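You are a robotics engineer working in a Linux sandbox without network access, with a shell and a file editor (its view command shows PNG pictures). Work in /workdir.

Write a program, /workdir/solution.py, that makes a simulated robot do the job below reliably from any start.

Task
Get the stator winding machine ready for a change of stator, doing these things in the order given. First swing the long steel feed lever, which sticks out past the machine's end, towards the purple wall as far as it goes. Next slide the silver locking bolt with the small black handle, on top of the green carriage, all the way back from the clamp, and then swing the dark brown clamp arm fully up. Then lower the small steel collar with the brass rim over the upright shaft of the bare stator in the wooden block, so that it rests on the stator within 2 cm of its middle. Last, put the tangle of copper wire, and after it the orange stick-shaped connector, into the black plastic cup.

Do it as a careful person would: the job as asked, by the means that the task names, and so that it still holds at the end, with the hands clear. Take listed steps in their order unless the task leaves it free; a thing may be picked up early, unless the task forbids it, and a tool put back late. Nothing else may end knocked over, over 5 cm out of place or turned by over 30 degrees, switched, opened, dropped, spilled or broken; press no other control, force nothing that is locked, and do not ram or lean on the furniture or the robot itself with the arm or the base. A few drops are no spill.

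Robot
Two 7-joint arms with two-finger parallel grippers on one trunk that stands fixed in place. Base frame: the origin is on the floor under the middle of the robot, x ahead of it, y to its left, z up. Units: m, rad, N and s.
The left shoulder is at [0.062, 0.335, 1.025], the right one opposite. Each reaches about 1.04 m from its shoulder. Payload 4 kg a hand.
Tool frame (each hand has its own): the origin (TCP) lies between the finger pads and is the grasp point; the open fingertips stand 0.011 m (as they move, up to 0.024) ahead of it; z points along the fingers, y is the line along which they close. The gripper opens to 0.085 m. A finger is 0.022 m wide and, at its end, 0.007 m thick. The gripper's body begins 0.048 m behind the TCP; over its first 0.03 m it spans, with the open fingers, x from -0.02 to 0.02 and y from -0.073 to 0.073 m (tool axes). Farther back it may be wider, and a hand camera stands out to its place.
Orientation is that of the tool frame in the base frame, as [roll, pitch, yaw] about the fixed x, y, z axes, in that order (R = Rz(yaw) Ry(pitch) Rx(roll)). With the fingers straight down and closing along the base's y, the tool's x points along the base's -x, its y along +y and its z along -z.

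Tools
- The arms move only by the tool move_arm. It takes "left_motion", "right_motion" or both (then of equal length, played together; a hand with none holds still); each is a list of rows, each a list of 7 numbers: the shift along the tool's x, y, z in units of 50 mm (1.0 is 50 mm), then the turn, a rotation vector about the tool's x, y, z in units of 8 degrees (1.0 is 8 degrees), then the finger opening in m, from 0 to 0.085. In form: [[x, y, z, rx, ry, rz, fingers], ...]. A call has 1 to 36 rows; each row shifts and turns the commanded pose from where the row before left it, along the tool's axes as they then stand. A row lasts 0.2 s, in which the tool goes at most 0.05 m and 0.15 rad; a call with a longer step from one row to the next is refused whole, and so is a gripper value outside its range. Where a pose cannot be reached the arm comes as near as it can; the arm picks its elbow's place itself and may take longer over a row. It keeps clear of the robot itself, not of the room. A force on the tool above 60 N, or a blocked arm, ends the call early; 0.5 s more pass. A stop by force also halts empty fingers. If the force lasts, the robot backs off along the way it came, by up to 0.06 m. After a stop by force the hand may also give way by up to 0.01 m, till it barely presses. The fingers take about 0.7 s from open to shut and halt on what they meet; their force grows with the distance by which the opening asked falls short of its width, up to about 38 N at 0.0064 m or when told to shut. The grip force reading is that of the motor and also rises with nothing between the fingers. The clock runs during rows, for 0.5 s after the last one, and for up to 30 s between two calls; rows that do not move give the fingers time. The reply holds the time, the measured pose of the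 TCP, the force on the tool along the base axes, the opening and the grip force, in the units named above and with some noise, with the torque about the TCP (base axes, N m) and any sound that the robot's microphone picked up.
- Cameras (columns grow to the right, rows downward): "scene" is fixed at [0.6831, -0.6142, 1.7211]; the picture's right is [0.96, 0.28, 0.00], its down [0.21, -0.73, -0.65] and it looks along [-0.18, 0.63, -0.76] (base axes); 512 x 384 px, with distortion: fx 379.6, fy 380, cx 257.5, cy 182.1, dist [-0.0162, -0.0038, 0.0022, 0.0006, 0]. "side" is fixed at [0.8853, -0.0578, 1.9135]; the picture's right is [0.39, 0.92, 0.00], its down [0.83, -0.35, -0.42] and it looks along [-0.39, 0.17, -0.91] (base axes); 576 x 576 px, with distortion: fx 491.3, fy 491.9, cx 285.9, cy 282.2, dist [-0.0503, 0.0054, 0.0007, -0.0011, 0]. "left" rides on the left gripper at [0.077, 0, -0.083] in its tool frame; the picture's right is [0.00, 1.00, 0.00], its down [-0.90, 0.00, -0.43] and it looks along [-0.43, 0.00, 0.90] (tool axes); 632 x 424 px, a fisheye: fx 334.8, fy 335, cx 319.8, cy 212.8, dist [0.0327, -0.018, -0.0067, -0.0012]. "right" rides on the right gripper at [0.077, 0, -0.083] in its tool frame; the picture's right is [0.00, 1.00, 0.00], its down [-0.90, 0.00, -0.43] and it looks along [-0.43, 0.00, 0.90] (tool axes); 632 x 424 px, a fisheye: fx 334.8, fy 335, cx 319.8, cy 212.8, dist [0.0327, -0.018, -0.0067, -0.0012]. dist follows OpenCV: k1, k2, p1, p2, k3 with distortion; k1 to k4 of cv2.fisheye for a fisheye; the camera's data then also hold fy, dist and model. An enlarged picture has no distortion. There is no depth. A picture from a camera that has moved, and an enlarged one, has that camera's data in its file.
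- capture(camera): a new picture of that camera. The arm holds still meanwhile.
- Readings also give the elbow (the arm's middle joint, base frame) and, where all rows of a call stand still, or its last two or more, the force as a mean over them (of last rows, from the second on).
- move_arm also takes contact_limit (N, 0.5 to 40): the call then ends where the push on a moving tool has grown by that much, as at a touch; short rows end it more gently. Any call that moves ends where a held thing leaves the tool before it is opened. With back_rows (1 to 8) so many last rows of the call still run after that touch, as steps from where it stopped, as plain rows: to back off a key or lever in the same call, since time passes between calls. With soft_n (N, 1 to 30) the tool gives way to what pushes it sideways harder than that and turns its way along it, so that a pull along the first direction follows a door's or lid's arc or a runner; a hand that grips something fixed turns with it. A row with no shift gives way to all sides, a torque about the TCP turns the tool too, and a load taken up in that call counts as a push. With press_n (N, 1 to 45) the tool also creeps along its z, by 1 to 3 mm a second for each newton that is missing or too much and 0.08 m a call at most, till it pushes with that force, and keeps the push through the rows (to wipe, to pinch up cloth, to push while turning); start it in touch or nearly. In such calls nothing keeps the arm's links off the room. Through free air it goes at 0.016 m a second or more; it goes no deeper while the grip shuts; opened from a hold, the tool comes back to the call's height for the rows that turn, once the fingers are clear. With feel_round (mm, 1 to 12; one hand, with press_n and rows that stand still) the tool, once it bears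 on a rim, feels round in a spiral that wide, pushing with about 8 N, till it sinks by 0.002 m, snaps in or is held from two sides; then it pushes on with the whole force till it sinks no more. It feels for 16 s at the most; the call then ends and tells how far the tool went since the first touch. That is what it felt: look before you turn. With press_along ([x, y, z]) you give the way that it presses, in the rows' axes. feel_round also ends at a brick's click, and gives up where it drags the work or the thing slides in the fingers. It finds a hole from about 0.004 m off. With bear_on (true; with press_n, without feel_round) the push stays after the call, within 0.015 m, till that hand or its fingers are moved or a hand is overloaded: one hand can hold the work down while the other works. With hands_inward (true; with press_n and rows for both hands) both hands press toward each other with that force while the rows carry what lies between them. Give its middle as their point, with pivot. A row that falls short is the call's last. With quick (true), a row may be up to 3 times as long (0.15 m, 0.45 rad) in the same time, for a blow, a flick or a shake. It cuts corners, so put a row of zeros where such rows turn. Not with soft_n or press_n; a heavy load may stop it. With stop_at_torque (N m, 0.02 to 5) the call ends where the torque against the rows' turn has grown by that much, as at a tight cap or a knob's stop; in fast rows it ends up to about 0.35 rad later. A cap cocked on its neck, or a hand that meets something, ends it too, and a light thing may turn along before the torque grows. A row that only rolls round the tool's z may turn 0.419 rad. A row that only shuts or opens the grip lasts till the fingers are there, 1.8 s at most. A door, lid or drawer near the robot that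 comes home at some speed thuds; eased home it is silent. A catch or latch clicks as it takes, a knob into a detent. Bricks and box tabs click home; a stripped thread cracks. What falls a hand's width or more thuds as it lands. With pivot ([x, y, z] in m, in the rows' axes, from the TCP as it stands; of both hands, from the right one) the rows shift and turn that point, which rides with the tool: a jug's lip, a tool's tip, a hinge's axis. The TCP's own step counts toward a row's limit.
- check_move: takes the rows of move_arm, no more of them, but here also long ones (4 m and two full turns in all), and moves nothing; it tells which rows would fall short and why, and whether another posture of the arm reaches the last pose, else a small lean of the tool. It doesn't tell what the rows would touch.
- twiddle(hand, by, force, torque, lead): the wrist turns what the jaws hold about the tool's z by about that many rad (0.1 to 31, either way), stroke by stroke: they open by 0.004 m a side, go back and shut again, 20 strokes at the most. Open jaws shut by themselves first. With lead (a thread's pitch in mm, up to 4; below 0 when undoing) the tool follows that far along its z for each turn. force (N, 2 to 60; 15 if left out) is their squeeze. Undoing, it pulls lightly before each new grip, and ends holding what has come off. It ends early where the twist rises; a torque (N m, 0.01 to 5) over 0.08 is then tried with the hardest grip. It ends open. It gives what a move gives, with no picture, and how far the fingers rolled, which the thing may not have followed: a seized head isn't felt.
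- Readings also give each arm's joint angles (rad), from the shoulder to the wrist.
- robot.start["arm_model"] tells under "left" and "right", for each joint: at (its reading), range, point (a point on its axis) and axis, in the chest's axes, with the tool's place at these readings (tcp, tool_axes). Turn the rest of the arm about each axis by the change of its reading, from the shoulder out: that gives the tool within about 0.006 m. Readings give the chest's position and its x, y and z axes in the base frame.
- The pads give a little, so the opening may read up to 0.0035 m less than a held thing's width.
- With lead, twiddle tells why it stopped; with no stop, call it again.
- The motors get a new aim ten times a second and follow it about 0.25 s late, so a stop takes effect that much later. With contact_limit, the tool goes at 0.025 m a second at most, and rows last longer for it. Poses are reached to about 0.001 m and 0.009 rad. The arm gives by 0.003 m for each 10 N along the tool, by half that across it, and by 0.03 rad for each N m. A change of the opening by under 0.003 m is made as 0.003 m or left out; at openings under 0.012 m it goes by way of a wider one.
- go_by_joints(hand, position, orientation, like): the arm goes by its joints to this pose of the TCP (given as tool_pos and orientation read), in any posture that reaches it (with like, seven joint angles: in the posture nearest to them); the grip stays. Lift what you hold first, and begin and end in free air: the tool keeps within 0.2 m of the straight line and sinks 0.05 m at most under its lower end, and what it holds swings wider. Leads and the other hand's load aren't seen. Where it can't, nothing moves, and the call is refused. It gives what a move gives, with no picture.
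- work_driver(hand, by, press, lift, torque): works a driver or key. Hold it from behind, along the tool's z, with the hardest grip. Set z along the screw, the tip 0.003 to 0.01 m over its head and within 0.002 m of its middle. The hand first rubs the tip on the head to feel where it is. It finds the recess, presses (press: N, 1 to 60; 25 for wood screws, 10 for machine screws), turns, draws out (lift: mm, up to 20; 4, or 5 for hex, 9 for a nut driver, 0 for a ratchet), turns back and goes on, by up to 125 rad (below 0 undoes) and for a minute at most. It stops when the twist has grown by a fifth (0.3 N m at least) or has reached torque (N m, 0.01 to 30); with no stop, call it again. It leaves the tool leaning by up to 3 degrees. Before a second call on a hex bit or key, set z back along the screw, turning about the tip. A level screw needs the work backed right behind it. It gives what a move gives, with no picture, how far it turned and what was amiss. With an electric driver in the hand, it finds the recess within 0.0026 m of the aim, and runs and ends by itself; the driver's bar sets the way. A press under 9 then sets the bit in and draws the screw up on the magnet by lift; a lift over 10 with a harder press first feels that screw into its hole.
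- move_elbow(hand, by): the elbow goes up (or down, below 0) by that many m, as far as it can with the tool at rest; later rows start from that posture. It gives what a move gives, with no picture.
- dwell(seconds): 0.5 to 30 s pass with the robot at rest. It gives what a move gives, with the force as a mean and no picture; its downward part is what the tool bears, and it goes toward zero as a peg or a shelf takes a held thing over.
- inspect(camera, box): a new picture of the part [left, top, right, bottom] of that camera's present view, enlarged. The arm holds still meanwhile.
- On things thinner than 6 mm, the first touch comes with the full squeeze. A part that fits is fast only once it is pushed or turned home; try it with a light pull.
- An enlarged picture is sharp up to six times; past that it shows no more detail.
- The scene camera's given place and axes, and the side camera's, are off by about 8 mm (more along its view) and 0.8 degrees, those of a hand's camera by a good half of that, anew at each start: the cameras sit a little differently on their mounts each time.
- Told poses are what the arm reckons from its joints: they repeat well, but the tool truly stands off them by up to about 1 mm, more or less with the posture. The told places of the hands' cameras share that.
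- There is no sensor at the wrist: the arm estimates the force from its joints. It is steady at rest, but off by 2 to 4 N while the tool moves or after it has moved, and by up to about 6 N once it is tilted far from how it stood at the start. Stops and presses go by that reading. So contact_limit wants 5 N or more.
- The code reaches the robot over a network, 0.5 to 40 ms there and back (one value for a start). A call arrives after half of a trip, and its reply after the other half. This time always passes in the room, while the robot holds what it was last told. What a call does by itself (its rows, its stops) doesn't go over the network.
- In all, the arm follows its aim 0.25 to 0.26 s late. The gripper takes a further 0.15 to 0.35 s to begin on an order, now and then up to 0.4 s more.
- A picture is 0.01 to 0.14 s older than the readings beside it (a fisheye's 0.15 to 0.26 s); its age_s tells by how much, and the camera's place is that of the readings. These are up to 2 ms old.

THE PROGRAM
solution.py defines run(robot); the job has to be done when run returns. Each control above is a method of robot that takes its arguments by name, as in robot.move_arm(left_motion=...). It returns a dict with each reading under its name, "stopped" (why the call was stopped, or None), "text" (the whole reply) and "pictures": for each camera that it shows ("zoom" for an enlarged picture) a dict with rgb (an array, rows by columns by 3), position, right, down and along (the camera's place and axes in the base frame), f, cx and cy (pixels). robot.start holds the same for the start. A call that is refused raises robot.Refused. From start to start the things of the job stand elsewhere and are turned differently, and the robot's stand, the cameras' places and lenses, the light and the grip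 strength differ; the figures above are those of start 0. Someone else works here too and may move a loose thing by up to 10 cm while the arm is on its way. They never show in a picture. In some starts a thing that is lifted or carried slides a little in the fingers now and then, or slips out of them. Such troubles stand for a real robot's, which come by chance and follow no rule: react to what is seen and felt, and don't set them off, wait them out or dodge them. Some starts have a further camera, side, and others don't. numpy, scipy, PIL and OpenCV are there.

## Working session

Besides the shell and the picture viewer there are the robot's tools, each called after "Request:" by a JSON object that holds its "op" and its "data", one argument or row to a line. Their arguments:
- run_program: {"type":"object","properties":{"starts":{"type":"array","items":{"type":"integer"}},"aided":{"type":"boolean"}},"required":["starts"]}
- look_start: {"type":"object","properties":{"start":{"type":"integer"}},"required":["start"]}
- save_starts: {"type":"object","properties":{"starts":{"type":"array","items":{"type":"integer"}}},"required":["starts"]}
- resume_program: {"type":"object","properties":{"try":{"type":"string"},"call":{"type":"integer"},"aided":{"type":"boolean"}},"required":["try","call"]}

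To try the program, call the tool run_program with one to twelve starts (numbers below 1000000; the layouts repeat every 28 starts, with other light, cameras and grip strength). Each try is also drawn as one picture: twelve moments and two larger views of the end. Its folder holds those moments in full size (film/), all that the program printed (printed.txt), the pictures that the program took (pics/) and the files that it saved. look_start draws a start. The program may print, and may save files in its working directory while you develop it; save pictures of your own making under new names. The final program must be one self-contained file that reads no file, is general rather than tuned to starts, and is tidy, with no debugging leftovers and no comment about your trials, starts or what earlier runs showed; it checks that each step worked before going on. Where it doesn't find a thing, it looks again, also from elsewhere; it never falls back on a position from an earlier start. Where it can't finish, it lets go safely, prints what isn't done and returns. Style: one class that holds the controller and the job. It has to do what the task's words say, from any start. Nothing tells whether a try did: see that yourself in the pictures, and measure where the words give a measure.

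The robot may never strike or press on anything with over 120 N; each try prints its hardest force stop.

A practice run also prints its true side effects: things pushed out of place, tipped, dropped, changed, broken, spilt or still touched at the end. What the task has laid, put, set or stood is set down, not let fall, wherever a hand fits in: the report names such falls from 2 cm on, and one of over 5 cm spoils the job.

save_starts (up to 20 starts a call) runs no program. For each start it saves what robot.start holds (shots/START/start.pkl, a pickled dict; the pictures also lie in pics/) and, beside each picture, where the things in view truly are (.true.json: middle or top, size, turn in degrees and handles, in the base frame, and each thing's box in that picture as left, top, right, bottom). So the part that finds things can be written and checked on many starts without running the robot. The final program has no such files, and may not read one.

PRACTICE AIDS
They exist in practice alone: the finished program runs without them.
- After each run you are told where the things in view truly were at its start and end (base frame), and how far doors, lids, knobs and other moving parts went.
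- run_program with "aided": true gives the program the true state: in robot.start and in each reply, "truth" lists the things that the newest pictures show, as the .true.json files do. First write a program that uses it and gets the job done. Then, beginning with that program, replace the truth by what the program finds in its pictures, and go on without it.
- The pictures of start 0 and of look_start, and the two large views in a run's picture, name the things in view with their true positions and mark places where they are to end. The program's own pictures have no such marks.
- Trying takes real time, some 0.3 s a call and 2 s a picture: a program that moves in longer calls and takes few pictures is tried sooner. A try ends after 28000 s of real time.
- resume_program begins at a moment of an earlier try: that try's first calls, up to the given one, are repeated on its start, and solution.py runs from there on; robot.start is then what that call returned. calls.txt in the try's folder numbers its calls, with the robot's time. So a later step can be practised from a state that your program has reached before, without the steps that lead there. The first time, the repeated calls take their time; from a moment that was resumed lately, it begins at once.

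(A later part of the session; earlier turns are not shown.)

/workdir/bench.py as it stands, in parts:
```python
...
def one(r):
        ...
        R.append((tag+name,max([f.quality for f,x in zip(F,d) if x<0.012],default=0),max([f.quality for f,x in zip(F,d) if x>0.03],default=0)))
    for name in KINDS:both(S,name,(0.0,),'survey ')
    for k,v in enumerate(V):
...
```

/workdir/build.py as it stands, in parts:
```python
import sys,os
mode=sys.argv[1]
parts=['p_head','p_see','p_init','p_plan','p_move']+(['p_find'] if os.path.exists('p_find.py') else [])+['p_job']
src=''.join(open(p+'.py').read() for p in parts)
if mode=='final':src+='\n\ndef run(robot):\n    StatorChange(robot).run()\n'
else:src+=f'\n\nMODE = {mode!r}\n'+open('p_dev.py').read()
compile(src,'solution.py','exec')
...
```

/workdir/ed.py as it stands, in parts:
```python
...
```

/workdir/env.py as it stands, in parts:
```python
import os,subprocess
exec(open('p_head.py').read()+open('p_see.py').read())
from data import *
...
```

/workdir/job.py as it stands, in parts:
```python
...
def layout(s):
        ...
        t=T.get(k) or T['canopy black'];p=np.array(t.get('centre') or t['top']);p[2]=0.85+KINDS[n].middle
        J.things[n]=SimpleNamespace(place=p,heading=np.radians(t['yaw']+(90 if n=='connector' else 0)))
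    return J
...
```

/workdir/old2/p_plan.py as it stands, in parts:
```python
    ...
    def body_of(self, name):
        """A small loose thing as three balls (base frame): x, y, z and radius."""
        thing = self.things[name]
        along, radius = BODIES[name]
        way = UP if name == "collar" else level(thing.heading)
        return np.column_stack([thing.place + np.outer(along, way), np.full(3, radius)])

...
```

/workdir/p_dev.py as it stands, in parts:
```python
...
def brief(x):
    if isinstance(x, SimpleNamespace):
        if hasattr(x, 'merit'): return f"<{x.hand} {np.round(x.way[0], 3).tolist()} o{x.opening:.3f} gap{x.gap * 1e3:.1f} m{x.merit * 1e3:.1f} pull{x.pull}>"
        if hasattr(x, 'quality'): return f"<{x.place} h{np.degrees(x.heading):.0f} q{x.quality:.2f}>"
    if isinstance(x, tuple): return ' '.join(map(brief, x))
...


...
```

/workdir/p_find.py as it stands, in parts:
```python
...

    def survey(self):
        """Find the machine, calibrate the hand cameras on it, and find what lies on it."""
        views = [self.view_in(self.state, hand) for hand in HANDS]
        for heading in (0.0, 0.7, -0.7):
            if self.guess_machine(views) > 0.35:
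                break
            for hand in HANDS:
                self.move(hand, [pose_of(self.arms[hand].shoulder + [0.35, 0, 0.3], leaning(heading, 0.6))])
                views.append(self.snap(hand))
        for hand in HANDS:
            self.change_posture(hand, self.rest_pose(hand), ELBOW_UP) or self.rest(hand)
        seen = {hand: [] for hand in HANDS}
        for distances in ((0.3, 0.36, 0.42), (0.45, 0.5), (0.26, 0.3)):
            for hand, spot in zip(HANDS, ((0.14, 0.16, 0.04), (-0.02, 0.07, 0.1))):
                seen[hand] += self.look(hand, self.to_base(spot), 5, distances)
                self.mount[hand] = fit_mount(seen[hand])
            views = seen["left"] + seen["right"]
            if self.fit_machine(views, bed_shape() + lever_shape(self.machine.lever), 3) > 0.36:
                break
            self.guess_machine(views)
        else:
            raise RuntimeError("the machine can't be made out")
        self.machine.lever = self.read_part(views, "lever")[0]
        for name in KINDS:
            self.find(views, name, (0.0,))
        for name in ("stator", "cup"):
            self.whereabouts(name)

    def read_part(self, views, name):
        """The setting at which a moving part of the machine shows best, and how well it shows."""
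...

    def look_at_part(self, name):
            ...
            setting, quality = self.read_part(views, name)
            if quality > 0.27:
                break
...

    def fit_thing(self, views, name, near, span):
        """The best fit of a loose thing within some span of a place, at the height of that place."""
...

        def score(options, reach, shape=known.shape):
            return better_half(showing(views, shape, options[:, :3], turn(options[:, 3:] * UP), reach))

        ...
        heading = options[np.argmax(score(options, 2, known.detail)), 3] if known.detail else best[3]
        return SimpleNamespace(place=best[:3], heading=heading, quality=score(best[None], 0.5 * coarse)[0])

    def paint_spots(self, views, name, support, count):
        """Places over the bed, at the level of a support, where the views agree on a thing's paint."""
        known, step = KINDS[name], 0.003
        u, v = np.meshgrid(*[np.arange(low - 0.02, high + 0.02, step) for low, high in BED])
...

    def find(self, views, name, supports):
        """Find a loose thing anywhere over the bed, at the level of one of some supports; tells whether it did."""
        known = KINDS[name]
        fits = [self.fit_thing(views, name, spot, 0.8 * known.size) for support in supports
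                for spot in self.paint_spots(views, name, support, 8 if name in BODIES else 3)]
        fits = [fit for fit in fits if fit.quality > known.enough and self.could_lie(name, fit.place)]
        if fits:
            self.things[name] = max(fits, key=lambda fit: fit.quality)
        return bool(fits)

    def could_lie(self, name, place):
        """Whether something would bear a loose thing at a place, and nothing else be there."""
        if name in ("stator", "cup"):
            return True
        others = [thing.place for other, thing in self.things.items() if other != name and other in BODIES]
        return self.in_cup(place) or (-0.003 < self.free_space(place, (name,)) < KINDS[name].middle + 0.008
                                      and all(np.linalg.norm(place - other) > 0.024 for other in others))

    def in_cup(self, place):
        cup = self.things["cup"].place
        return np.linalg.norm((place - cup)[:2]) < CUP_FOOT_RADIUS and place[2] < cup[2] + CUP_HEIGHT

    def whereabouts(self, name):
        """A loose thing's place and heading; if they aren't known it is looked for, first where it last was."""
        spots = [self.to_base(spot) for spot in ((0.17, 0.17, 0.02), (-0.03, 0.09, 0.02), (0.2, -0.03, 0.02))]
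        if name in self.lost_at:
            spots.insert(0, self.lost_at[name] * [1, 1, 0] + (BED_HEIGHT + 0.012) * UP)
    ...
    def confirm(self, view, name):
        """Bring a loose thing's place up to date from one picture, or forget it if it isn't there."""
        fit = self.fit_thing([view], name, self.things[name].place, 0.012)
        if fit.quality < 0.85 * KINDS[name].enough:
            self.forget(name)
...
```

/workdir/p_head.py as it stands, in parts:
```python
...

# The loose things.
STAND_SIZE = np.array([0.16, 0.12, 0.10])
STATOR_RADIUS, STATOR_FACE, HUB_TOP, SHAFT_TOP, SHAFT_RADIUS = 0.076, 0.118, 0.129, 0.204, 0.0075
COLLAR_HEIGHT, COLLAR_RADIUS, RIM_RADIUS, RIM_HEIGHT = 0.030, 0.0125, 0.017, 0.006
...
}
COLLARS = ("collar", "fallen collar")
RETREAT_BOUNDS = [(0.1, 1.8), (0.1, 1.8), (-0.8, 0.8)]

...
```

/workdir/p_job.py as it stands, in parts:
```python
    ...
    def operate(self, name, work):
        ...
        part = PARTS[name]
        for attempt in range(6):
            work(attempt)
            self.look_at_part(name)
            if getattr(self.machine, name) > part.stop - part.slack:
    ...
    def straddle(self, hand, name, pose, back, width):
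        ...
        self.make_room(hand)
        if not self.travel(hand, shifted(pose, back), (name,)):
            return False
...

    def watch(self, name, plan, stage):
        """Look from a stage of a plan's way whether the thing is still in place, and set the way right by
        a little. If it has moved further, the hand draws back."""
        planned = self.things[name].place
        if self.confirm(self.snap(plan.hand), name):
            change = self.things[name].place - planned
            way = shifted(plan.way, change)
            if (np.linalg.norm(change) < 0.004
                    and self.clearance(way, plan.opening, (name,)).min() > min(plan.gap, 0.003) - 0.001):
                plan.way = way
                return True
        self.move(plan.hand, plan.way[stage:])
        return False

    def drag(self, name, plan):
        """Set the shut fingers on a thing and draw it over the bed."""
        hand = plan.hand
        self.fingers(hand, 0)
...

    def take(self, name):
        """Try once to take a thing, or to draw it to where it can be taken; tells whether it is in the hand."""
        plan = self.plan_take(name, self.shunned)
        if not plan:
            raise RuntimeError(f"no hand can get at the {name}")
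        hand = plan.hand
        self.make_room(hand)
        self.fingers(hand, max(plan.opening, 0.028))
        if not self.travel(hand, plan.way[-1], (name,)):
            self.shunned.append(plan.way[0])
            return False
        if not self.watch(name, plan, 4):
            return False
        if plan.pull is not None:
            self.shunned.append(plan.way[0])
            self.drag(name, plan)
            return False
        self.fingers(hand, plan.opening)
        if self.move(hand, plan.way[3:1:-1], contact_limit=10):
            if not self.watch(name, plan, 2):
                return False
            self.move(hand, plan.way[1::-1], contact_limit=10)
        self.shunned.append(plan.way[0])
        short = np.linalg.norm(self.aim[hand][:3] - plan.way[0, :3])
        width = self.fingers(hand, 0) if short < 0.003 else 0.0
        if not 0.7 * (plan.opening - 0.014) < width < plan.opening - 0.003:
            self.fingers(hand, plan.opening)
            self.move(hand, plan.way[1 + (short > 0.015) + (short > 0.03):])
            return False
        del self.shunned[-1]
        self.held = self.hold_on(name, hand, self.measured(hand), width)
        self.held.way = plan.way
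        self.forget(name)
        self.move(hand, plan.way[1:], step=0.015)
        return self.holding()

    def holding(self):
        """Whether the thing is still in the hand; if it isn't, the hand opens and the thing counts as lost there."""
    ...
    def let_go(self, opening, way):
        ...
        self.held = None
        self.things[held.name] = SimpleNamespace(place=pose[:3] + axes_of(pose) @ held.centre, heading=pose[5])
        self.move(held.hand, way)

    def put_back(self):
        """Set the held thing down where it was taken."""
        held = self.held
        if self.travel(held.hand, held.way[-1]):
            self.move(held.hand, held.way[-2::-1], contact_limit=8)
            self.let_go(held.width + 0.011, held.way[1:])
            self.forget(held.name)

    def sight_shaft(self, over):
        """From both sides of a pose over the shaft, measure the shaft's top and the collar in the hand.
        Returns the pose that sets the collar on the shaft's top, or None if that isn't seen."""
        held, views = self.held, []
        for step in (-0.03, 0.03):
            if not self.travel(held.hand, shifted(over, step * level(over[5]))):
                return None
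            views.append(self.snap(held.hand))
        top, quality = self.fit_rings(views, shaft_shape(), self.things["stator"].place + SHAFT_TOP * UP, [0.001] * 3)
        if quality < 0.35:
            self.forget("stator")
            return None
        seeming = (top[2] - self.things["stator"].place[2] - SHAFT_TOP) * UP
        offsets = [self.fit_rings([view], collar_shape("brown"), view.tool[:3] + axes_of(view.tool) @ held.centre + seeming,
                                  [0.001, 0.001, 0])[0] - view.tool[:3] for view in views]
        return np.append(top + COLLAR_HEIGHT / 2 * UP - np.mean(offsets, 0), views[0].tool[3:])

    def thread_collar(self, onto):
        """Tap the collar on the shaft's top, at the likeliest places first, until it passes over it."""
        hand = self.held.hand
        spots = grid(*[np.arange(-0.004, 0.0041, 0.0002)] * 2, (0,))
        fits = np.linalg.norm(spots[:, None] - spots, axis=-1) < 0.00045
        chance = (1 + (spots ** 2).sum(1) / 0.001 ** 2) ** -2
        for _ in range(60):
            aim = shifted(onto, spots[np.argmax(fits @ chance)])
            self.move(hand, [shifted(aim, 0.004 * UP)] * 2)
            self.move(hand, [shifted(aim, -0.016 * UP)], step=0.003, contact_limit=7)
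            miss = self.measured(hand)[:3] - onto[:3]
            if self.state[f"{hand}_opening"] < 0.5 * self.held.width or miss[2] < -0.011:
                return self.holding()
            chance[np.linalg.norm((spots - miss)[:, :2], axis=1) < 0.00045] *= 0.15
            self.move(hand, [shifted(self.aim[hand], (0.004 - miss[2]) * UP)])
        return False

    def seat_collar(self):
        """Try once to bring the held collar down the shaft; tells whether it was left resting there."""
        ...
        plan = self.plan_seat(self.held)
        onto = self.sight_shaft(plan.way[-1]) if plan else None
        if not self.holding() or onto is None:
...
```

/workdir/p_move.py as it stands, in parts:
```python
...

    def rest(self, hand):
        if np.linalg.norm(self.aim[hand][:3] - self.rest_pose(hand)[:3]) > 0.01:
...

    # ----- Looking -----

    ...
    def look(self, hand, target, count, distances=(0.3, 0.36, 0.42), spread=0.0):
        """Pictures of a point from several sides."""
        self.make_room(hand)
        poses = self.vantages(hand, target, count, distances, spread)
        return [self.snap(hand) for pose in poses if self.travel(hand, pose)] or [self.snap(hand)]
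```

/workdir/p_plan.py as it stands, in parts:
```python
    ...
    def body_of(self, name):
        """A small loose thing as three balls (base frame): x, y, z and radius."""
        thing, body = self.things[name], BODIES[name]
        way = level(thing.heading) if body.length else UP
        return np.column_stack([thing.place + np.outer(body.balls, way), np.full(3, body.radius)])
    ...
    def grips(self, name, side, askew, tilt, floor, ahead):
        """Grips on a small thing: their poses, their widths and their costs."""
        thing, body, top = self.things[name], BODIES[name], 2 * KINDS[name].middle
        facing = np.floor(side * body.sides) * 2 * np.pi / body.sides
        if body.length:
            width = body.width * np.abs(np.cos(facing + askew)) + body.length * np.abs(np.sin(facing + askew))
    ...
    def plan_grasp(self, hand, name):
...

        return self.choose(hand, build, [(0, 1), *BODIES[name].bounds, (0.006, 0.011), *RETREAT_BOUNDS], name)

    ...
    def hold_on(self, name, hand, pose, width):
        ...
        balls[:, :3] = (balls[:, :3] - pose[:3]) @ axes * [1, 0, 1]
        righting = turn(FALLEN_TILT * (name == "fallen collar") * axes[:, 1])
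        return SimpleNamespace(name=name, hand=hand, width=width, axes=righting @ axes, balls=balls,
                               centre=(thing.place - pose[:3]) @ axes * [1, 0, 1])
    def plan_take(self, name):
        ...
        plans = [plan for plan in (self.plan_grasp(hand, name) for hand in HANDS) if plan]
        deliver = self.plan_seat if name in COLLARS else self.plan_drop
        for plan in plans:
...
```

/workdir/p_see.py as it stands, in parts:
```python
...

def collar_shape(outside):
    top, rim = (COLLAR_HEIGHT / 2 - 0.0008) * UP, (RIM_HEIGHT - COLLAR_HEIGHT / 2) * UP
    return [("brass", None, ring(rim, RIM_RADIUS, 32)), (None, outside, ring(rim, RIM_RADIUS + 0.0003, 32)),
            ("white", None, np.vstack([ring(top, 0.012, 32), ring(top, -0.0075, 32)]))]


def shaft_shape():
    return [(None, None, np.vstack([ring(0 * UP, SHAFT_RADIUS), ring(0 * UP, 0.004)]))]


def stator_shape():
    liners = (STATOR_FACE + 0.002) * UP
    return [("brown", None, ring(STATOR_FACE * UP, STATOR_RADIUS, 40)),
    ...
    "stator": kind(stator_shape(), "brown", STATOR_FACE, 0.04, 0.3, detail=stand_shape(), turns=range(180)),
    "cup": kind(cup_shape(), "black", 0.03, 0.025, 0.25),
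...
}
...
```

```bash
cd /workdir && cat > e1.py <<'EOF'
from ed import *
# head
sub('p_head.py','COLLARS = ("collar", "fallen collar")\n','')
# see
cut('p_see.py','def collar_shape(outside):','def shaft_shape','''def collar_shape(outside):
    top, rim = (COLLAR_HEIGHT / 2 - 0.0004) * UP, (RIM_HEIGHT - COLLAR_HEIGHT / 2) * UP
    return [("brass", None, ring(rim, RIM_RADIUS, 32)), (None, outside, ring(rim, RIM_RADIUS + 0.0003, 32)),
            ("steel", None, np.vstack([ring(top, 0.0122, 32), ring(top, -0.008, 32)]))]


def held_collar_shape():
    shape = collar_shape("brown")
    return shape + [(None, None, shape[-1][2])]


''')
sub('p_see.py','"black", 0.03, 0.025, 0.25)','"black", 0.03, 0.025, 0.3)')
sub('p_see.py','RIM_HEIGHT, 0.011, 0.3,','RIM_HEIGHT, 0.011, 0.35,')
sub('p_see.py','CONNECTOR_RADIUS, 0.009, 0.42,','CONNECTOR_RADIUS, 0.009, 0.45,')
sub('p_see.py','0.007, 0.007, 0.47,','0.007, 0.007, 0.44,')
# plan: kinds
sub('p_plan.py','''        thing, body = self.things[name], BODIES[name]
        way = level''','''        thing = self.things[name]
        body = BODIES[thing.kind]
        way = level''')
sub('p_plan.py','''        thing, body, top = self.things[name], BODIES[name], 2 * KINDS[name].middle
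        facing =''','''        thing = self.things[name]
        body, top = BODIES[thing.kind], 2 * KINDS[thing.kind].middle
        facing =''')
sub('p_plan.py','''        return self.choose(hand, build, [(0, 1), *BODIES[name].bounds, (0.006, 0.011), *RETREAT_BOUNDS], name)''',
'''        bounds = [(0, 1), *BODIES[self.things[name].kind].bounds, (0.006, 0.011), *RETREAT_BOUNDS]
        return self.choose(hand, build, bounds, name)''')
sub('p_plan.py','''        thing, body, top = self.things[name], BODIES[name], 2 * KINDS[name].middle

        def build(course''','''        thing = self.things[name]
        body, top = BODIES[thing.kind], 2 * KINDS[thing.kind].middle

        def build(course''')
sub('p_plan.py','(name == "fallen collar")','(thing.kind == "fallen collar")')
sub('p_plan.py','SimpleNamespace(name=name, hand=hand, width=width,','SimpleNamespace(name=name, kind=thing.kind, hand=hand, width=width,')
sub('p_plan.py','if name in COLLARS else','if name == "collar" else')
# move
cut('p_move.py','    def rest(self, hand):','    # ----- Looking','''    def wound_up(self, hand):
        """Whether an arm's wrist has come near to its limits, or has gone over to its other side."""
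        twist, bend, roll = self.state[f"{hand}_joint angles"][4:]
        return abs(twist) > 2.2 or bend < 0.1 or abs(roll) > 2.9

    def rest(self, hand):
        """Take a hand out of the way, and give its arm the usual posture."""
        goal = self.rest_pose(hand)
        if np.linalg.norm(self.aim[hand][:3] - goal[:3]) > 0.01:
            self.travel(hand, goal)
        if self.wound_up(hand) and self.clearance(self.aim[hand][None], FULL_OPEN)[0] > 0.03:
            self.change_posture(hand, goal, ELBOW_UP)

    def get_ready(self, hand):
        """Take the other hand out of this one's way, and unwind this one."""
        self.rest(HANDS[1 - HANDS.index(hand)])
        if self.wound_up(hand):
            self.rest(hand)

''')
sub('p_move.py','        self.make_room(hand)\n','        self.get_ready(hand)\n')
# find
cut('p_find.py','    def survey(self):','    def read_part','''    def survey(self):
        """Find the machine, calibrate the hand cameras on it, and find what lies on it."""
        overview = [self.view_in(self.state, hand) for hand in HANDS]
        seen = {hand: [] for hand in HANDS}
        for heading in (None, 0.0, 0.6, -0.6):
            for hand in HANDS if heading is not None else ():
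                self.move(hand, [pose_of(self.arms[hand].shoulder + [0.35, 0, 0.3], leaning(heading, 0.6))])
                overview.append(self.snap(hand))
            if self.guess_machine(overview) < 0.35:
                continue
            for hand in HANDS:
                self.change_posture(hand, self.rest_pose(hand), ELBOW_UP) or self.rest(hand)
            for hand, spot in zip(HANDS, ((0.14, 0.16, 0.04), (-0.02, 0.07, 0.1))):
                seen[hand] += self.look(hand, self.to_base(spot), 5)
                self.mount[hand] = fit_mount(seen[hand])
            views = seen["left"] + seen["right"]
            if self.fit_machine(views, bed_shape() + lever_shape(self.machine.lever), 3) > 0.25:
                break
            self.rest("right")
        else:
            raise RuntimeError("the machine can't be made out")
        self.machine.lever = self.read_part(views, "lever")[0]
        for name in THINGS:
            self.find(views, name, (0.0,))
        for name in THINGS[:2]:
            self.whereabouts(name)

''')
sub('p_head.py','# The loose things.\n','# The loose things.\nTHINGS = ("stator", "cup", "collar", "connector", "wire")\n')
sub('p_find.py','if quality > 0.27:','if quality > 0.22:')
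cut('p_find.py','    def fit_thing(','        def score(options, reach, shape=known','''    def fit_thing(self, views, kind, near, span):
        """The best fit of a kind of loose thing within some span of a place, at the height of that place."""
        known = KINDS[kind]

''')
sub('p_find.py','''        return SimpleNamespace(place=best[:3], heading=heading, quality=score(best[None], 0.5 * coarse)[0])''',
'''        return SimpleNamespace(kind=kind, place=best[:3], heading=heading,
                               quality=score(best[None], 0.5 * coarse)[0] / known.enough)''')
sub('p_find.py','''    def paint_spots(self, views, name, support, count):''','''    def paint_spots(self, views, kind, support, count):''')
sub('p_find.py','known, step = KINDS[name], 0.003','known, step = KINDS[kind], 0.003')
cut('p_find.py','    def find(self','    def whereabouts','''    def find(self, views, name, supports):
        """Find a loose thing anywhere over the bed, at the level of one of some supports; tells whether it did."""
        fits = [self.fit_thing(views, kind, spot, 0.8 * KINDS[kind].size)
                for kind in KINDS if kind.endswith(name) for support in supports
                for spot in self.paint_spots(views, kind, support, 8 if name in BODIES else 3)]
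        fits = [fit for fit in fits if self.convinces(name, fit)]
        if fits:
            self.things[name] = max(fits, key=lambda fit: fit.quality)
        return bool(fits)

    def convinces(self, name, fit):
        """Whether a fit is good enough, something would bear the thing there, and nothing else be there."""
        if name not in BODIES:
            return fit.quality > 1
        if self.in_cup(fit.place):
            return fit.quality > 0.8
        others = [thing.place for other, thing in self.things.items() if other != name and other in BODIES]
        return (fit.quality > 1 and -0.003 < self.free_space(fit.place, (name,)) < KINDS[fit.kind].middle + 0.008
                and all(np.linalg.norm(fit.place - other) > 0.024 for other in others))

    def in_cup(self, place):
        cup = self.things.get("cup")
        return bool(cup and np.linalg.norm((place - cup.place)[:2]) < CUP_FOOT_RADIUS
                    and place[2] < cup.place[2] + CUP_HEIGHT)

''')
sub('p_find.py','''        fit = self.fit_thing([view], name, self.things[name].place, 0.012)
        if fit.quality < 0.85 * KINDS[name].enough:''','''        fit = self.fit_thing([view], self.things[name].kind, self.things[name].place, 0.012)
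        if fit.quality < 0.75:''')
# job
sub('p_job.py','''        self.make_room(hand)
        if not self.travel(hand, shifted(pose, back), (name,)):''','''        if not self.travel(hand, shifted(pose, back), (name,)):''')
sub('p_job.py','''        for attempt in range(6):
            work(attempt)''','''        for attempt in range(6):
            self.get_ready(part.hand)
            work(attempt)''')
cut('p_job.py','    def watch(','    def drag(','''    def watch(self, name, plan, stage):
        """Look from a stage of a plan's way whether the thing is still in place, and set the way right by
        a little. If it has moved further, the hand draws back."""
        planned, view = self.things[name].place, self.snap(plan.hand)
        if not self.in_sight(view.place[None], planned[None]).all():
            return True
        if self.confirm(view, name):
            change = self.things[name].place - planned
            way = shifted(plan.way, change)
            if (np.linalg.norm(change) < 0.005
                    and self.clearance(way, plan.opening, (name,)).min() > min(plan.gap, 0.002) - 0.002):
                plan.way = way
                return True
        self.move(plan.hand, plan.way[stage:])
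        return False

''')
cut('p_job.py','    def take(','    def holding(','''    def take(self, name):
        """Try once to take a thing, or to draw it to where it can be taken; tells whether it is in the hand."""
        plan, kind = self.plan_take(name), self.things[name].kind
        if not plan:
            self.forget(name)
            return False
        hand = plan.hand
        self.get_ready(hand)
        self.fingers(hand, max(plan.opening + 0.004, 0.028))
        arrived = self.travel(hand, plan.way[-1], (name,))
        if arrived and not self.watch(name, plan, 4):
            return False
        self.shunned.append(plan.way[0])
        if not arrived:
            return False
        if plan.pull is not None:
            self.drag(name, plan)
            return False
        self.fingers(hand, plan.opening)
        if self.move(hand, plan.way[3:1:-1], contact_limit=10):
            if not self.watch(name, plan, 2):
                return False
            self.move(hand, plan.way[1::-1], contact_limit=10)
        short = np.linalg.norm(self.aim[hand][:3] - plan.way[0, :3])
        width = self.fingers(hand, 0) if short < 0.6 * KINDS[kind].middle else 0.0
        if 0.7 * BODIES[kind].width < width < plan.opening - 0.003:
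            self.held = self.hold_on(name, hand, self.measured(hand), width)
            self.held.way = plan.way
        else:
            self.fingers(hand, plan.opening)
        self.forget(name)
        self.move(hand, plan.way[1 + (short > 0.015) + (short > 0.03):], step=0.015)
        return bool(self.held) and self.holding()

''')
sub('p_job.py','SimpleNamespace(place=pose[:3] + axes_of(pose) @ held.centre, heading=pose[5])','SimpleNamespace(kind=held.kind, place=pose[:3] + axes_of(pose) @ held.centre, heading=pose[5])')
cut('p_job.py','    def put_back(','    def seat_collar(','''    def put_back(self):
        """Set the held thing down where it was taken or, if there is no way there, right under the hand."""
        held, way = self.held, self.held.way
        if not self.travel(held.hand, way[-1]):
            pose = self.aim[held.hand]
            way = shifted(pose, np.outer([way[0, 2] - pose[2], 0], UP))
        self.move(held.hand, way[-2::-1], contact_limit=8)
        self.let_go(held.width + 0.011, way[1:])
        self.forget(held.name)

    def sight_shaft(self, poses):
        """From two poses by the shaft, measure the shaft's top and the collar in the hand.
        Returns the pose that sets the collar on the shaft's top, or None if that isn't seen."""
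        held, expected = self.held, self.things["stator"].place + SHAFT_TOP * UP
        views = [self.snap(held.hand) for pose in poses if self.travel(held.hand, pose)]
        if len(views) < 2:
            return None
        top, quality = self.fit_rings(views, shaft_shape(), expected, [0.001] * 3)
        if quality < 0.35:
            self.forget("stator")
            return None
        seeming = (top[2] - expected[2]) * UP
        offsets = [self.fit_rings([view], held_collar_shape(), view.tool[:3] + axes_of(view.tool) @ held.centre + seeming,
                                  [0.001, 0.001, 0])[0] - view.tool[:3] for view in views]
        return np.append(top + COLLAR_HEIGHT / 2 * UP - np.mean(offsets, 0), views[0].tool[3:])

    def thread_collar(self, onto):
        """Tap the collar on the shaft's top, at the likeliest places first, until it passes over it."""
        hand, hover = self.held.hand, 0.006
        spots = grid(*[np.arange(-0.004, 0.0041, 0.0002)] * 2, (0,))
        fits = np.linalg.norm(spots[:, None] - spots, axis=-1) < 0.00045
        chance = (1 + (spots ** 2).sum(1) / 0.001 ** 2) ** -2
        for _ in range(40):
            aim = shifted(onto, spots[np.argmax(fits @ chance)])
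            self.move(hand, [shifted(aim, hover * UP)] * 2)
            self.move(hand, [shifted(aim, -0.016 * UP)], step=0.003, contact_limit=7)
            miss = self.measured(hand)[:3] - onto[:3]
            if self.state[f"{hand}_opening"] < 0.5 * self.held.width or miss[2] < -0.011:
                return self.holding()
            chance[np.linalg.norm((spots - miss)[:, :2], axis=1) < 0.00045] *= 0.15
            hover = miss[2] + 0.005
            self.move(hand, [shifted(self.aim[hand], 0.005 * UP)])
        return False

''')
sub('p_job.py','''        onto = self.sight_shaft(plan.way[-1]) if plan else None''','''        onto = self.sight_shaft(plan.way[-2:]) if plan else None''')
sub('p_dev.py','''hasattr(x, 'merit')''','''hasattr(x, 'cost')''')
sub('p_dev.py','m{x.merit * 1e3:.1f}','c{x.cost * 1e3:.1f}')
sub('p_dev.py','''return f"<{x.place} h''','''return f"<{x.kind[:1]}{x.place} h''')
sub('job.py','''SimpleNamespace(place=p,heading''','''SimpleNamespace(kind=n,place=p,heading''')
sub('t2.py','name in COLLARS','name=="collar"')
sub('bench.py','for name in KINDS:both','for name in THINGS:both')
EOF
python3 e1.py && python3 build.py dev && time python3 bench.py
```

```text
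cup connector     n14 med 1.39 low 1.06(11) 1.13(13) 1.13(21) 1.26(20)  false 0.26(26) 0.25(9) 0.21(5)
cup wire          n18 med 1.15 low 1.00(5) 1.08(11) 1.09(13) 1.11(6)  false 0.75(16) 0.65(10) 0.64(5)
near collar       n94 med 1.96 low 1.40(16) 1.43(16) 1.45(16) 1.46(16)  false 0.39(16) 0.37(11) 0.35(11)
near connector    n34 med 1.82 low 1.52(11) 1.53(12) 1.53(12) 1.56(10)  false 0.78(15) 0.67(21) 0.67(13)
near cup          n37 med 1.91 low 1.19(16) 1.32(15) 1.37(19) 1.38(19)  false 0.33(6) 0.26(23) 0.23(10)
near wire         n51 med 1.21 low 0.88(26) 0.98(27) 1.05(19) 1.05(24)  false 0.54(13) 0.51(20) 0.51(10)
seated            n20 med 0.29 low 0.20(6) 0.24(20) 0.25(5) 0.26(18)  false 0.05(15) 0.05(14) 0.05(10)
survey collar     n21 med 1.76 low 1.58(14) 1.64(18) 1.67(5) 1.68(6)  false 0.50(24) 0.49(19) 0.44(22)
survey connector  n21 med 1.90 low 1.71(20) 1.74(12) 1.80(15) 1.80(6)  false 0.27(26) 0.24(16) 0.21(10)
survey cup        n21 med 1.98 low 1.61(24) 1.62(16) 1.63(20) 1.66(15)  false 0.52(16) 0.45(10) 0.44(9)
survey stator     n21 med 1.53 low 1.47(10) 1.48(19) 1.49(10) 1.50(15)  false 0.68(5) 0.67(17) 0.66(23)
survey wire       n21 med 1.57 low 1.33(6) 1.37(15) 1.41(11) 1.42(26)  false 0.85(27) 0.85(21) 0.84(26)
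real	2m20.537s
user	4m6.261s
sys	0m2.337s
```

```bash
cd /workdir && grep -h "find connector" runs/027_start17/log.txt | head; python3 - <<'EOF'
from ed import *
sub('p_see.py','CONNECTOR_RADIUS, 0.009, 0.45,','CONNECTOR_RADIUS, 0.009, 0.48,')
EOF
python3 build.py dev
```

```text
* find connector True <[ 0.5748 -0.1991  0.8565] h46 q0.85> TRUE [0.573, -0.202, 0.856] yaw-45.0 tilt90 err[1.8 2.9 0.5] 
* find connector False  TRUE [0.647, -0.142, 0.856] yaw-45.0 tilt90 
* find connector False  TRUE [0.647, -0.142, 0.856] yaw-45.0 tilt90 
* find connector True <[ 0.6577 -0.1288  0.8565] h45 q0.47> TRUE [0.647, -0.142, 0.856] yaw-45.0 tilt90 err[10.7 13.2  0.5] 
```

Request:
{"op": "run_program", "data": {
  "starts": [17,22,20,24],
  "aided": true
}}

```text
start 17: the program ran to its end; ended at 354 s after 172 calls; force stops 0; side effects: none; picture: runs/028_start17/film.png
truly, at the start (base frame, m): feed lever middle [0.565, -0.213, 0.932], turned to 56.0 degrees (shut 0.0, open 56.0); clamp locking bolt middle [0.841, 0.124, 1.04], slid to 0.055 (shut 0.0, open 0.055); shaft clamp middle [0.879, 0.173, 1.025], turned to -0.0 degrees (shut 0.0, open 115.0); shaft spacer collar middle [0.684, 0.048, 0.865], turned -45.0 degrees; bare stator middle [0.532, -0.048, 0.981], turned -45.0 degrees; copper wire wad middle [0.673, 0.164, 0.855], turned -45.0 degrees; canopy black top [0.62, 0.076, 0.854], turned -45.0 degrees; orange lead connector middle [0.573, -0.202, 0.856], turned -45.0 degrees; wooden stator stand middle [0.532, -0.048, 0.9], turned 45.0 degrees; fan canopy middle [0.62, 0.076, 0.87], turned -45.0 degrees
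truly, at the end (base frame, m): feed lever middle [0.638, -0.299, 0.932], turned to -0.0 degrees (shut 0.0, open 56.0); clamp locking bolt middle [0.753, 0.036, 1.04], slid to 0.0 (shut 0.0, open 0.055); shaft clamp middle [0.793, 0.087, 1.045], turned to 115.0 degrees (shut 0.0, open 115.0); shaft spacer collar middle [0.532, -0.048, 0.993], turned -61.0 degrees; bare stator middle [0.532, -0.048, 0.981], turned -45.0 degrees; copper wire wad middle [0.619, 0.075, 0.859], turned -9.0 degrees; canopy black top [0.62, 0.076, 0.854], turned -45.0 degrees; orange lead connector middle [0.622, 0.077, 0.871], turned -65.0 degrees
truly, parts that move: feed lever turns from 0 (shut) to 56 (open) degrees: 56 at the start, -0 to 56 on the way, -0 at the end; clamp locking bolt slides from 0 (shut) to 55 (open) mm: 55 at the start, -0 to 55 on the way, 0 at the end; shaft clamp turns from 0 (shut) to 115 (open) degrees: -0 at the start, -0 to 115 on the way, 115 at the end; stator slide slides from 0 (shut) to 70 (open) mm: 70 at the start, -0 to 70 on the way, -0 at the end; winding flyer turns from 0 (shut) to 360 (open) degrees: 0 at the start, 0 to 0 on the way, 0 at the end

start 22: the program ran to its end; ended at 368 s after 185 calls; force stops 0; side effects: none; picture: runs/028_start22/film.png
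truly, at the start (base frame, m): feed lever middle [0.565, -0.142, 0.932], turned to 56.0 degrees (shut 0.0, open 56.0); clamp locking bolt middle [0.841, 0.195, 1.04], slid to 0.055 (shut 0.0, open 0.055); shaft clamp middle [0.879, 0.243, 1.025], turned to -0.0 degrees (shut 0.0, open 115.0); shaft spacer collar middle [0.698, 0.133, 0.865], turned -45.0 degrees; bare stator middle [0.546, 0.037, 0.981], turned -45.0 degrees; copper wire wad middle [0.687, 0.249, 0.855], turned -45.0 degrees; canopy black top [0.634, 0.161, 0.854], turned -45.0 degrees; orange lead connector middle [0.573, -0.132, 0.856], turned -45.0 degrees; wooden stator stand middle [0.546, 0.037, 0.9], turned 45.0 degrees; fan canopy middle [0.634, 0.161, 0.87], turned -45.0 degrees
truly, at the end (base frame, m): feed lever middle [0.638, -0.228, 0.932], turned to -0.0 degrees (shut 0.0, open 56.0); clamp locking bolt middle [0.752, 0.107, 1.04], slid to 0.0 (shut 0.0, open 0.055); shaft clamp middle [0.793, 0.158, 1.045], turned to 115.0 degrees (shut 0.0, open 115.0); shaft spacer collar middle [0.546, 0.037, 0.993], turned -53.0 degrees; bare stator middle [0.546, 0.037, 0.981], turned -45.0 degrees; copper wire wad middle [0.632, 0.163, 0.859], turned -12.0 degrees; canopy black top [0.634, 0.161, 0.854], turned -45.0 degrees; orange lead connector middle [0.635, 0.164, 0.871], turned -61.0 degrees
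truly, parts that move: feed lever turns from 0 (shut) to 56 (open) degrees: 56 at the start, -0 to 56 on the way, -0 at the end; clamp locking bolt slides from 0 (shut) to 55 (open) mm: 55 at the start, -0 to 55 on the way, 0 at the end; shaft clamp turns from 0 (shut) to 115 (open) degrees: -0 at the start, -0 to 115 on the way, 115 at the end; stator slide slides from 0 (shut) to 70 (open) mm: 70 at the start, -0 to 70 on the way, -0 at the end; winding flyer turns from 0 (shut) to 360 (open) degrees: 0 at the start, 0 to 0 on the way, 0 at the end

start 20: the program ran to its end; ended at 334 s after 168 calls; force stops 0; side effects: none; picture: runs/028_start20/film.png
truly, at the start (base frame, m): feed lever middle [0.6, -0.107, 0.932], turned to 56.0 degrees (shut 0.0, open 56.0); clamp locking bolt middle [0.876, 0.23, 1.04], slid to 0.055 (shut 0.0, open 0.055); shaft clamp middle [0.914, 0.278, 1.025], turned to -0.0 degrees (shut 0.0, open 115.0); shaft spacer collar middle [0.673, 0.083, 0.865], turned 56.0 degrees; bare stator middle [0.542, 0.033, 0.981], turned -45.0 degrees; copper wire wad middle [0.718, 0.245, 0.855], turned -16.0 degrees; canopy black top [0.63, 0.156, 0.854], turned -45.0 degrees; orange lead connector middle [0.609, -0.097, 0.856], turned -45.0 degrees; wooden stator stand middle [0.542, 0.033, 0.9], turned 45.0 degrees; fan canopy middle [0.63, 0.156, 0.87], turned -45.0 degrees
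truly, at the end (base frame, m): feed lever middle [0.673, -0.193, 0.932], turned to -0.0 degrees (shut 0.0, open 56.0); clamp locking bolt middle [0.788, 0.142, 1.04], slid to 0.0 (shut 0.0, open 0.055); shaft clamp middle [0.828, 0.193, 1.045], turned to 115.0 degrees (shut 0.0, open 115.0); shaft spacer collar middle [0.542, 0.032, 0.993], turned 109.0 degrees; bare stator middle [0.542, 0.033, 0.981], turned -45.0 degrees; copper wire wad middle [0.625, 0.157, 0.859], turned -35.0 degrees; canopy black top [0.63, 0.156, 0.854], turned -45.0 degrees; orange lead connector middle [0.629, 0.157, 0.871], turned -136.0 degrees
truly, parts that move: feed lever turns from 0 (shut) to 56 (open) degrees: 56 at the start, -0 to 56 on the way, -0 at the end; clamp locking bolt slides from 0 (shut) to 55 (open) mm: 55 at the start, -0 to 55 on the way, 0 at the end; shaft clamp turns from 0 (shut) to 115 (open) degrees: -0 at the start, -0 to 115 on the way, 115 at the end; stator slide slides from 0 (shut) to 70 (open) mm: 70 at the start, -0 to 70 on the way, -0 at the end; winding flyer turns from 0 (shut) to 360 (open) degrees: 0 at the start, 0 to 0 on the way, 0 at the end

start 24: the program ran to its end; ended at 342 s after 177 calls; force stops 0; side effects: none; picture: runs/028_start24/film.png
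truly, at the start (base frame, m): feed lever middle [0.6, -0.107, 0.932], turned to 56.0 degrees (shut 0.0, open 56.0); clamp locking bolt middle [0.876, 0.23, 1.04], slid to 0.055 (shut 0.0, open 0.055); shaft clamp middle [0.914, 0.278, 1.025], turned to -0.0 degrees (shut 0.0, open 115.0); shaft spacer collar middle [0.684, 0.089, 0.865], turned 36.0 degrees; bare stator middle [0.536, 0.027, 0.981], turned -45.0 degrees; copper wire wad middle [0.711, 0.233, 0.855], turned 47.0 degrees; canopy black top [0.624, 0.151, 0.854], turned -45.0 degrees; orange lead connector middle [0.609, -0.097, 0.856], turned -45.0 degrees; wooden stator stand middle [0.536, 0.027, 0.9], turned 45.0 degrees; fan canopy middle [0.624, 0.151, 0.87], turned -45.0 degrees
truly, at the end (base frame, m): feed lever middle [0.673, -0.193, 0.932], turned to -0.0 degrees (shut 0.0, open 56.0); clamp locking bolt middle [0.788, 0.142, 1.04], slid to 0.0 (shut 0.0, open 0.055); shaft clamp middle [0.828, 0.193, 1.045], turned to 115.0 degrees (shut 0.0, open 115.0); shaft spacer collar middle [0.536, 0.027, 0.993], turned 62.0 degrees; bare stator middle [0.536, 0.027, 0.981], turned -45.0 degrees; copper wire wad middle [0.62, 0.151, 0.859], turned -34.0 degrees; canopy black top [0.624, 0.151, 0.854], turned -45.0 degrees; orange lead connector middle [0.621, 0.15, 0.871], turned -136.0 degrees
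truly, parts that move: feed lever turns from 0 (shut) to 56 (open) degrees: 56 at the start, -0 to 56 on the way, -0 at the end; clamp locking bolt slides from 0 (shut) to 55 (open) mm: 55 at the start, -0 to 55 on the way, 0 at the end; shaft clamp turns from 0 (shut) to 115 (open) degrees: -0 at the start, -0 to 115 on the way, 115 at the end; stator slide slides from 0 (shut) to 70 (open) mm: 70 at the start, -0 to 70 on the way, -0 at the end; winding flyer turns from 0 (shut) to 360 (open) degrees: 0 at the start, 0 to 0 on the way, 0 at the end
```

```bash
cd /workdir && python3 summ.py 028 && grep -h "plan_take\|GONE\|confirm.*False\|cpu" runs/028_*/log.txt
```

```text
028_start17 M.50 L.68 sta.60 cup.16 col.68 con.85 wir.60 L.50 B.47 M.35 B.50 C.27 |coll ~.27 ~.13 ok r.67 r.45 r.45 taps0 r.29 |wirl ~.23 ~.10 ok ~.02 wir.19 |conr ~.68 ~.56 ok ~.99 con.30
028_start20 M.45 L.55 sta.54 cup.59 col.76 con.48 wir.59 L.52 B.44 M.28 B.53 C.32 |coll ~.11 ~.70 ok r.65 r.50 r.52 taps0 r.36 |wirl ~.27 ~.00 ok ~.78 wir.15 |conl ~.70 ~.70 ok ~.89 con.11
028_start22 M.49 L.67 sta.53 cup.00 col.65 con.85 wir.61 L.51 B.47 M.37 B.59 C.30 |coll ~.34 ~.10 ok r.67 r.47 r.42 taps2 r.25 |wirl ~.31 DRAG no |wirl ~.21 ~.12 ok ~.89 wir.25 |conr ~.78 ~.55 ok ~.96 ~.21 ~.25 ~.17 ~.18 ~.04 ~.31 ~.16 ~.02 ~.15 ~.25 ~.17 ~.20 ~.04 ~.20 ~.31 ~.15 ~.10 ~.26 ~.16 ~.30 ~.04 ~.32 ~.18 ~.14 ~.17 ~.27 ~.16 ~.04 ~.31 ~.17 ~.05 ~.15 con.21
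028_start24 M.44 L.66 sta.51 cup.78 col.92 con.80 wir.62 L.60 B.49 M.28 B.56 C.34 |coll ~.25 ~.07 ok r.65 r.45 r.46 taps3 r.41 |wirl ~.40 ~.23 ok ~.69 wir.22 |conl ~.83 ~.73 ok ~.18 con.23
* plan_take collar <left [0.677, 0.051, 0.89, 0.424, -0.188, -0.417] o0.036 gap6.6 c3.6 pullNone>   
* plan_take wire <left [0.671, 0.164, 0.877, 0.089, -0.131, -0.973] o0.033 gap7.0 c0.6 pullNone>   
* plan_take connector <right [0.559, -0.215, 0.878, 0.237, 0.22, 0.748] o0.025 gap7.0 c4.6 pullNone>   
cpu 30.447125475
* plan_take collar <left [0.673, 0.088, 0.885, 0.03, -0.272, -1.461] o0.036 gap7.0 c2.5 pullNone>   
* plan_take wire <left [0.715, 0.242, 0.878, 0.28, -0.021, -0.076] o0.040 gap7.0 c4.1 pullNone>   
* plan_take connector <left [0.599, -0.104, 0.878, 0.428, 0.343, 0.676] o0.026 gap7.0 c5.1 pullNone>   
cpu 31.356002865999997
* plan_take collar <left [0.692, 0.135, 0.891, 0.435, -0.192, -0.415] o0.036 gap7.0 c3.9 pullNone>   
* plan_take wire <left [0.685, 0.249, 0.886, -0.101, -0.004, 0.038] o0.000 gap7.0 c5.6 pull[-0.0163 -0.0134  0.    ]>   
* plan_take wire <left [0.67, 0.236, 0.877, 0.136, -0.156, -0.853] o0.033 gap7.0 c0.9 pullNone>   
* plan_take connector <right [0.559, -0.145, 0.878, 0.249, 0.242, 0.77] o0.024 gap7.0 c5.2 pullNone>   
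cpu 39.249585876000005
* plan_take collar <left [0.681, 0.094, 0.885, 0.25, -0.362, -0.966] o0.036 gap7.0 c1.5 pullNone>   
* plan_take wire <left [0.711, 0.234, 0.877, 0.07, 0.135, 1.093] o0.033 gap7.0 c0.8 pullNone>   
* plan_take connector <left [0.602, -0.101, 0.878, 0.44, 0.319, 0.628] o0.027 gap7.0 c4.8 pullNone>   
cpu 32.528917661
```

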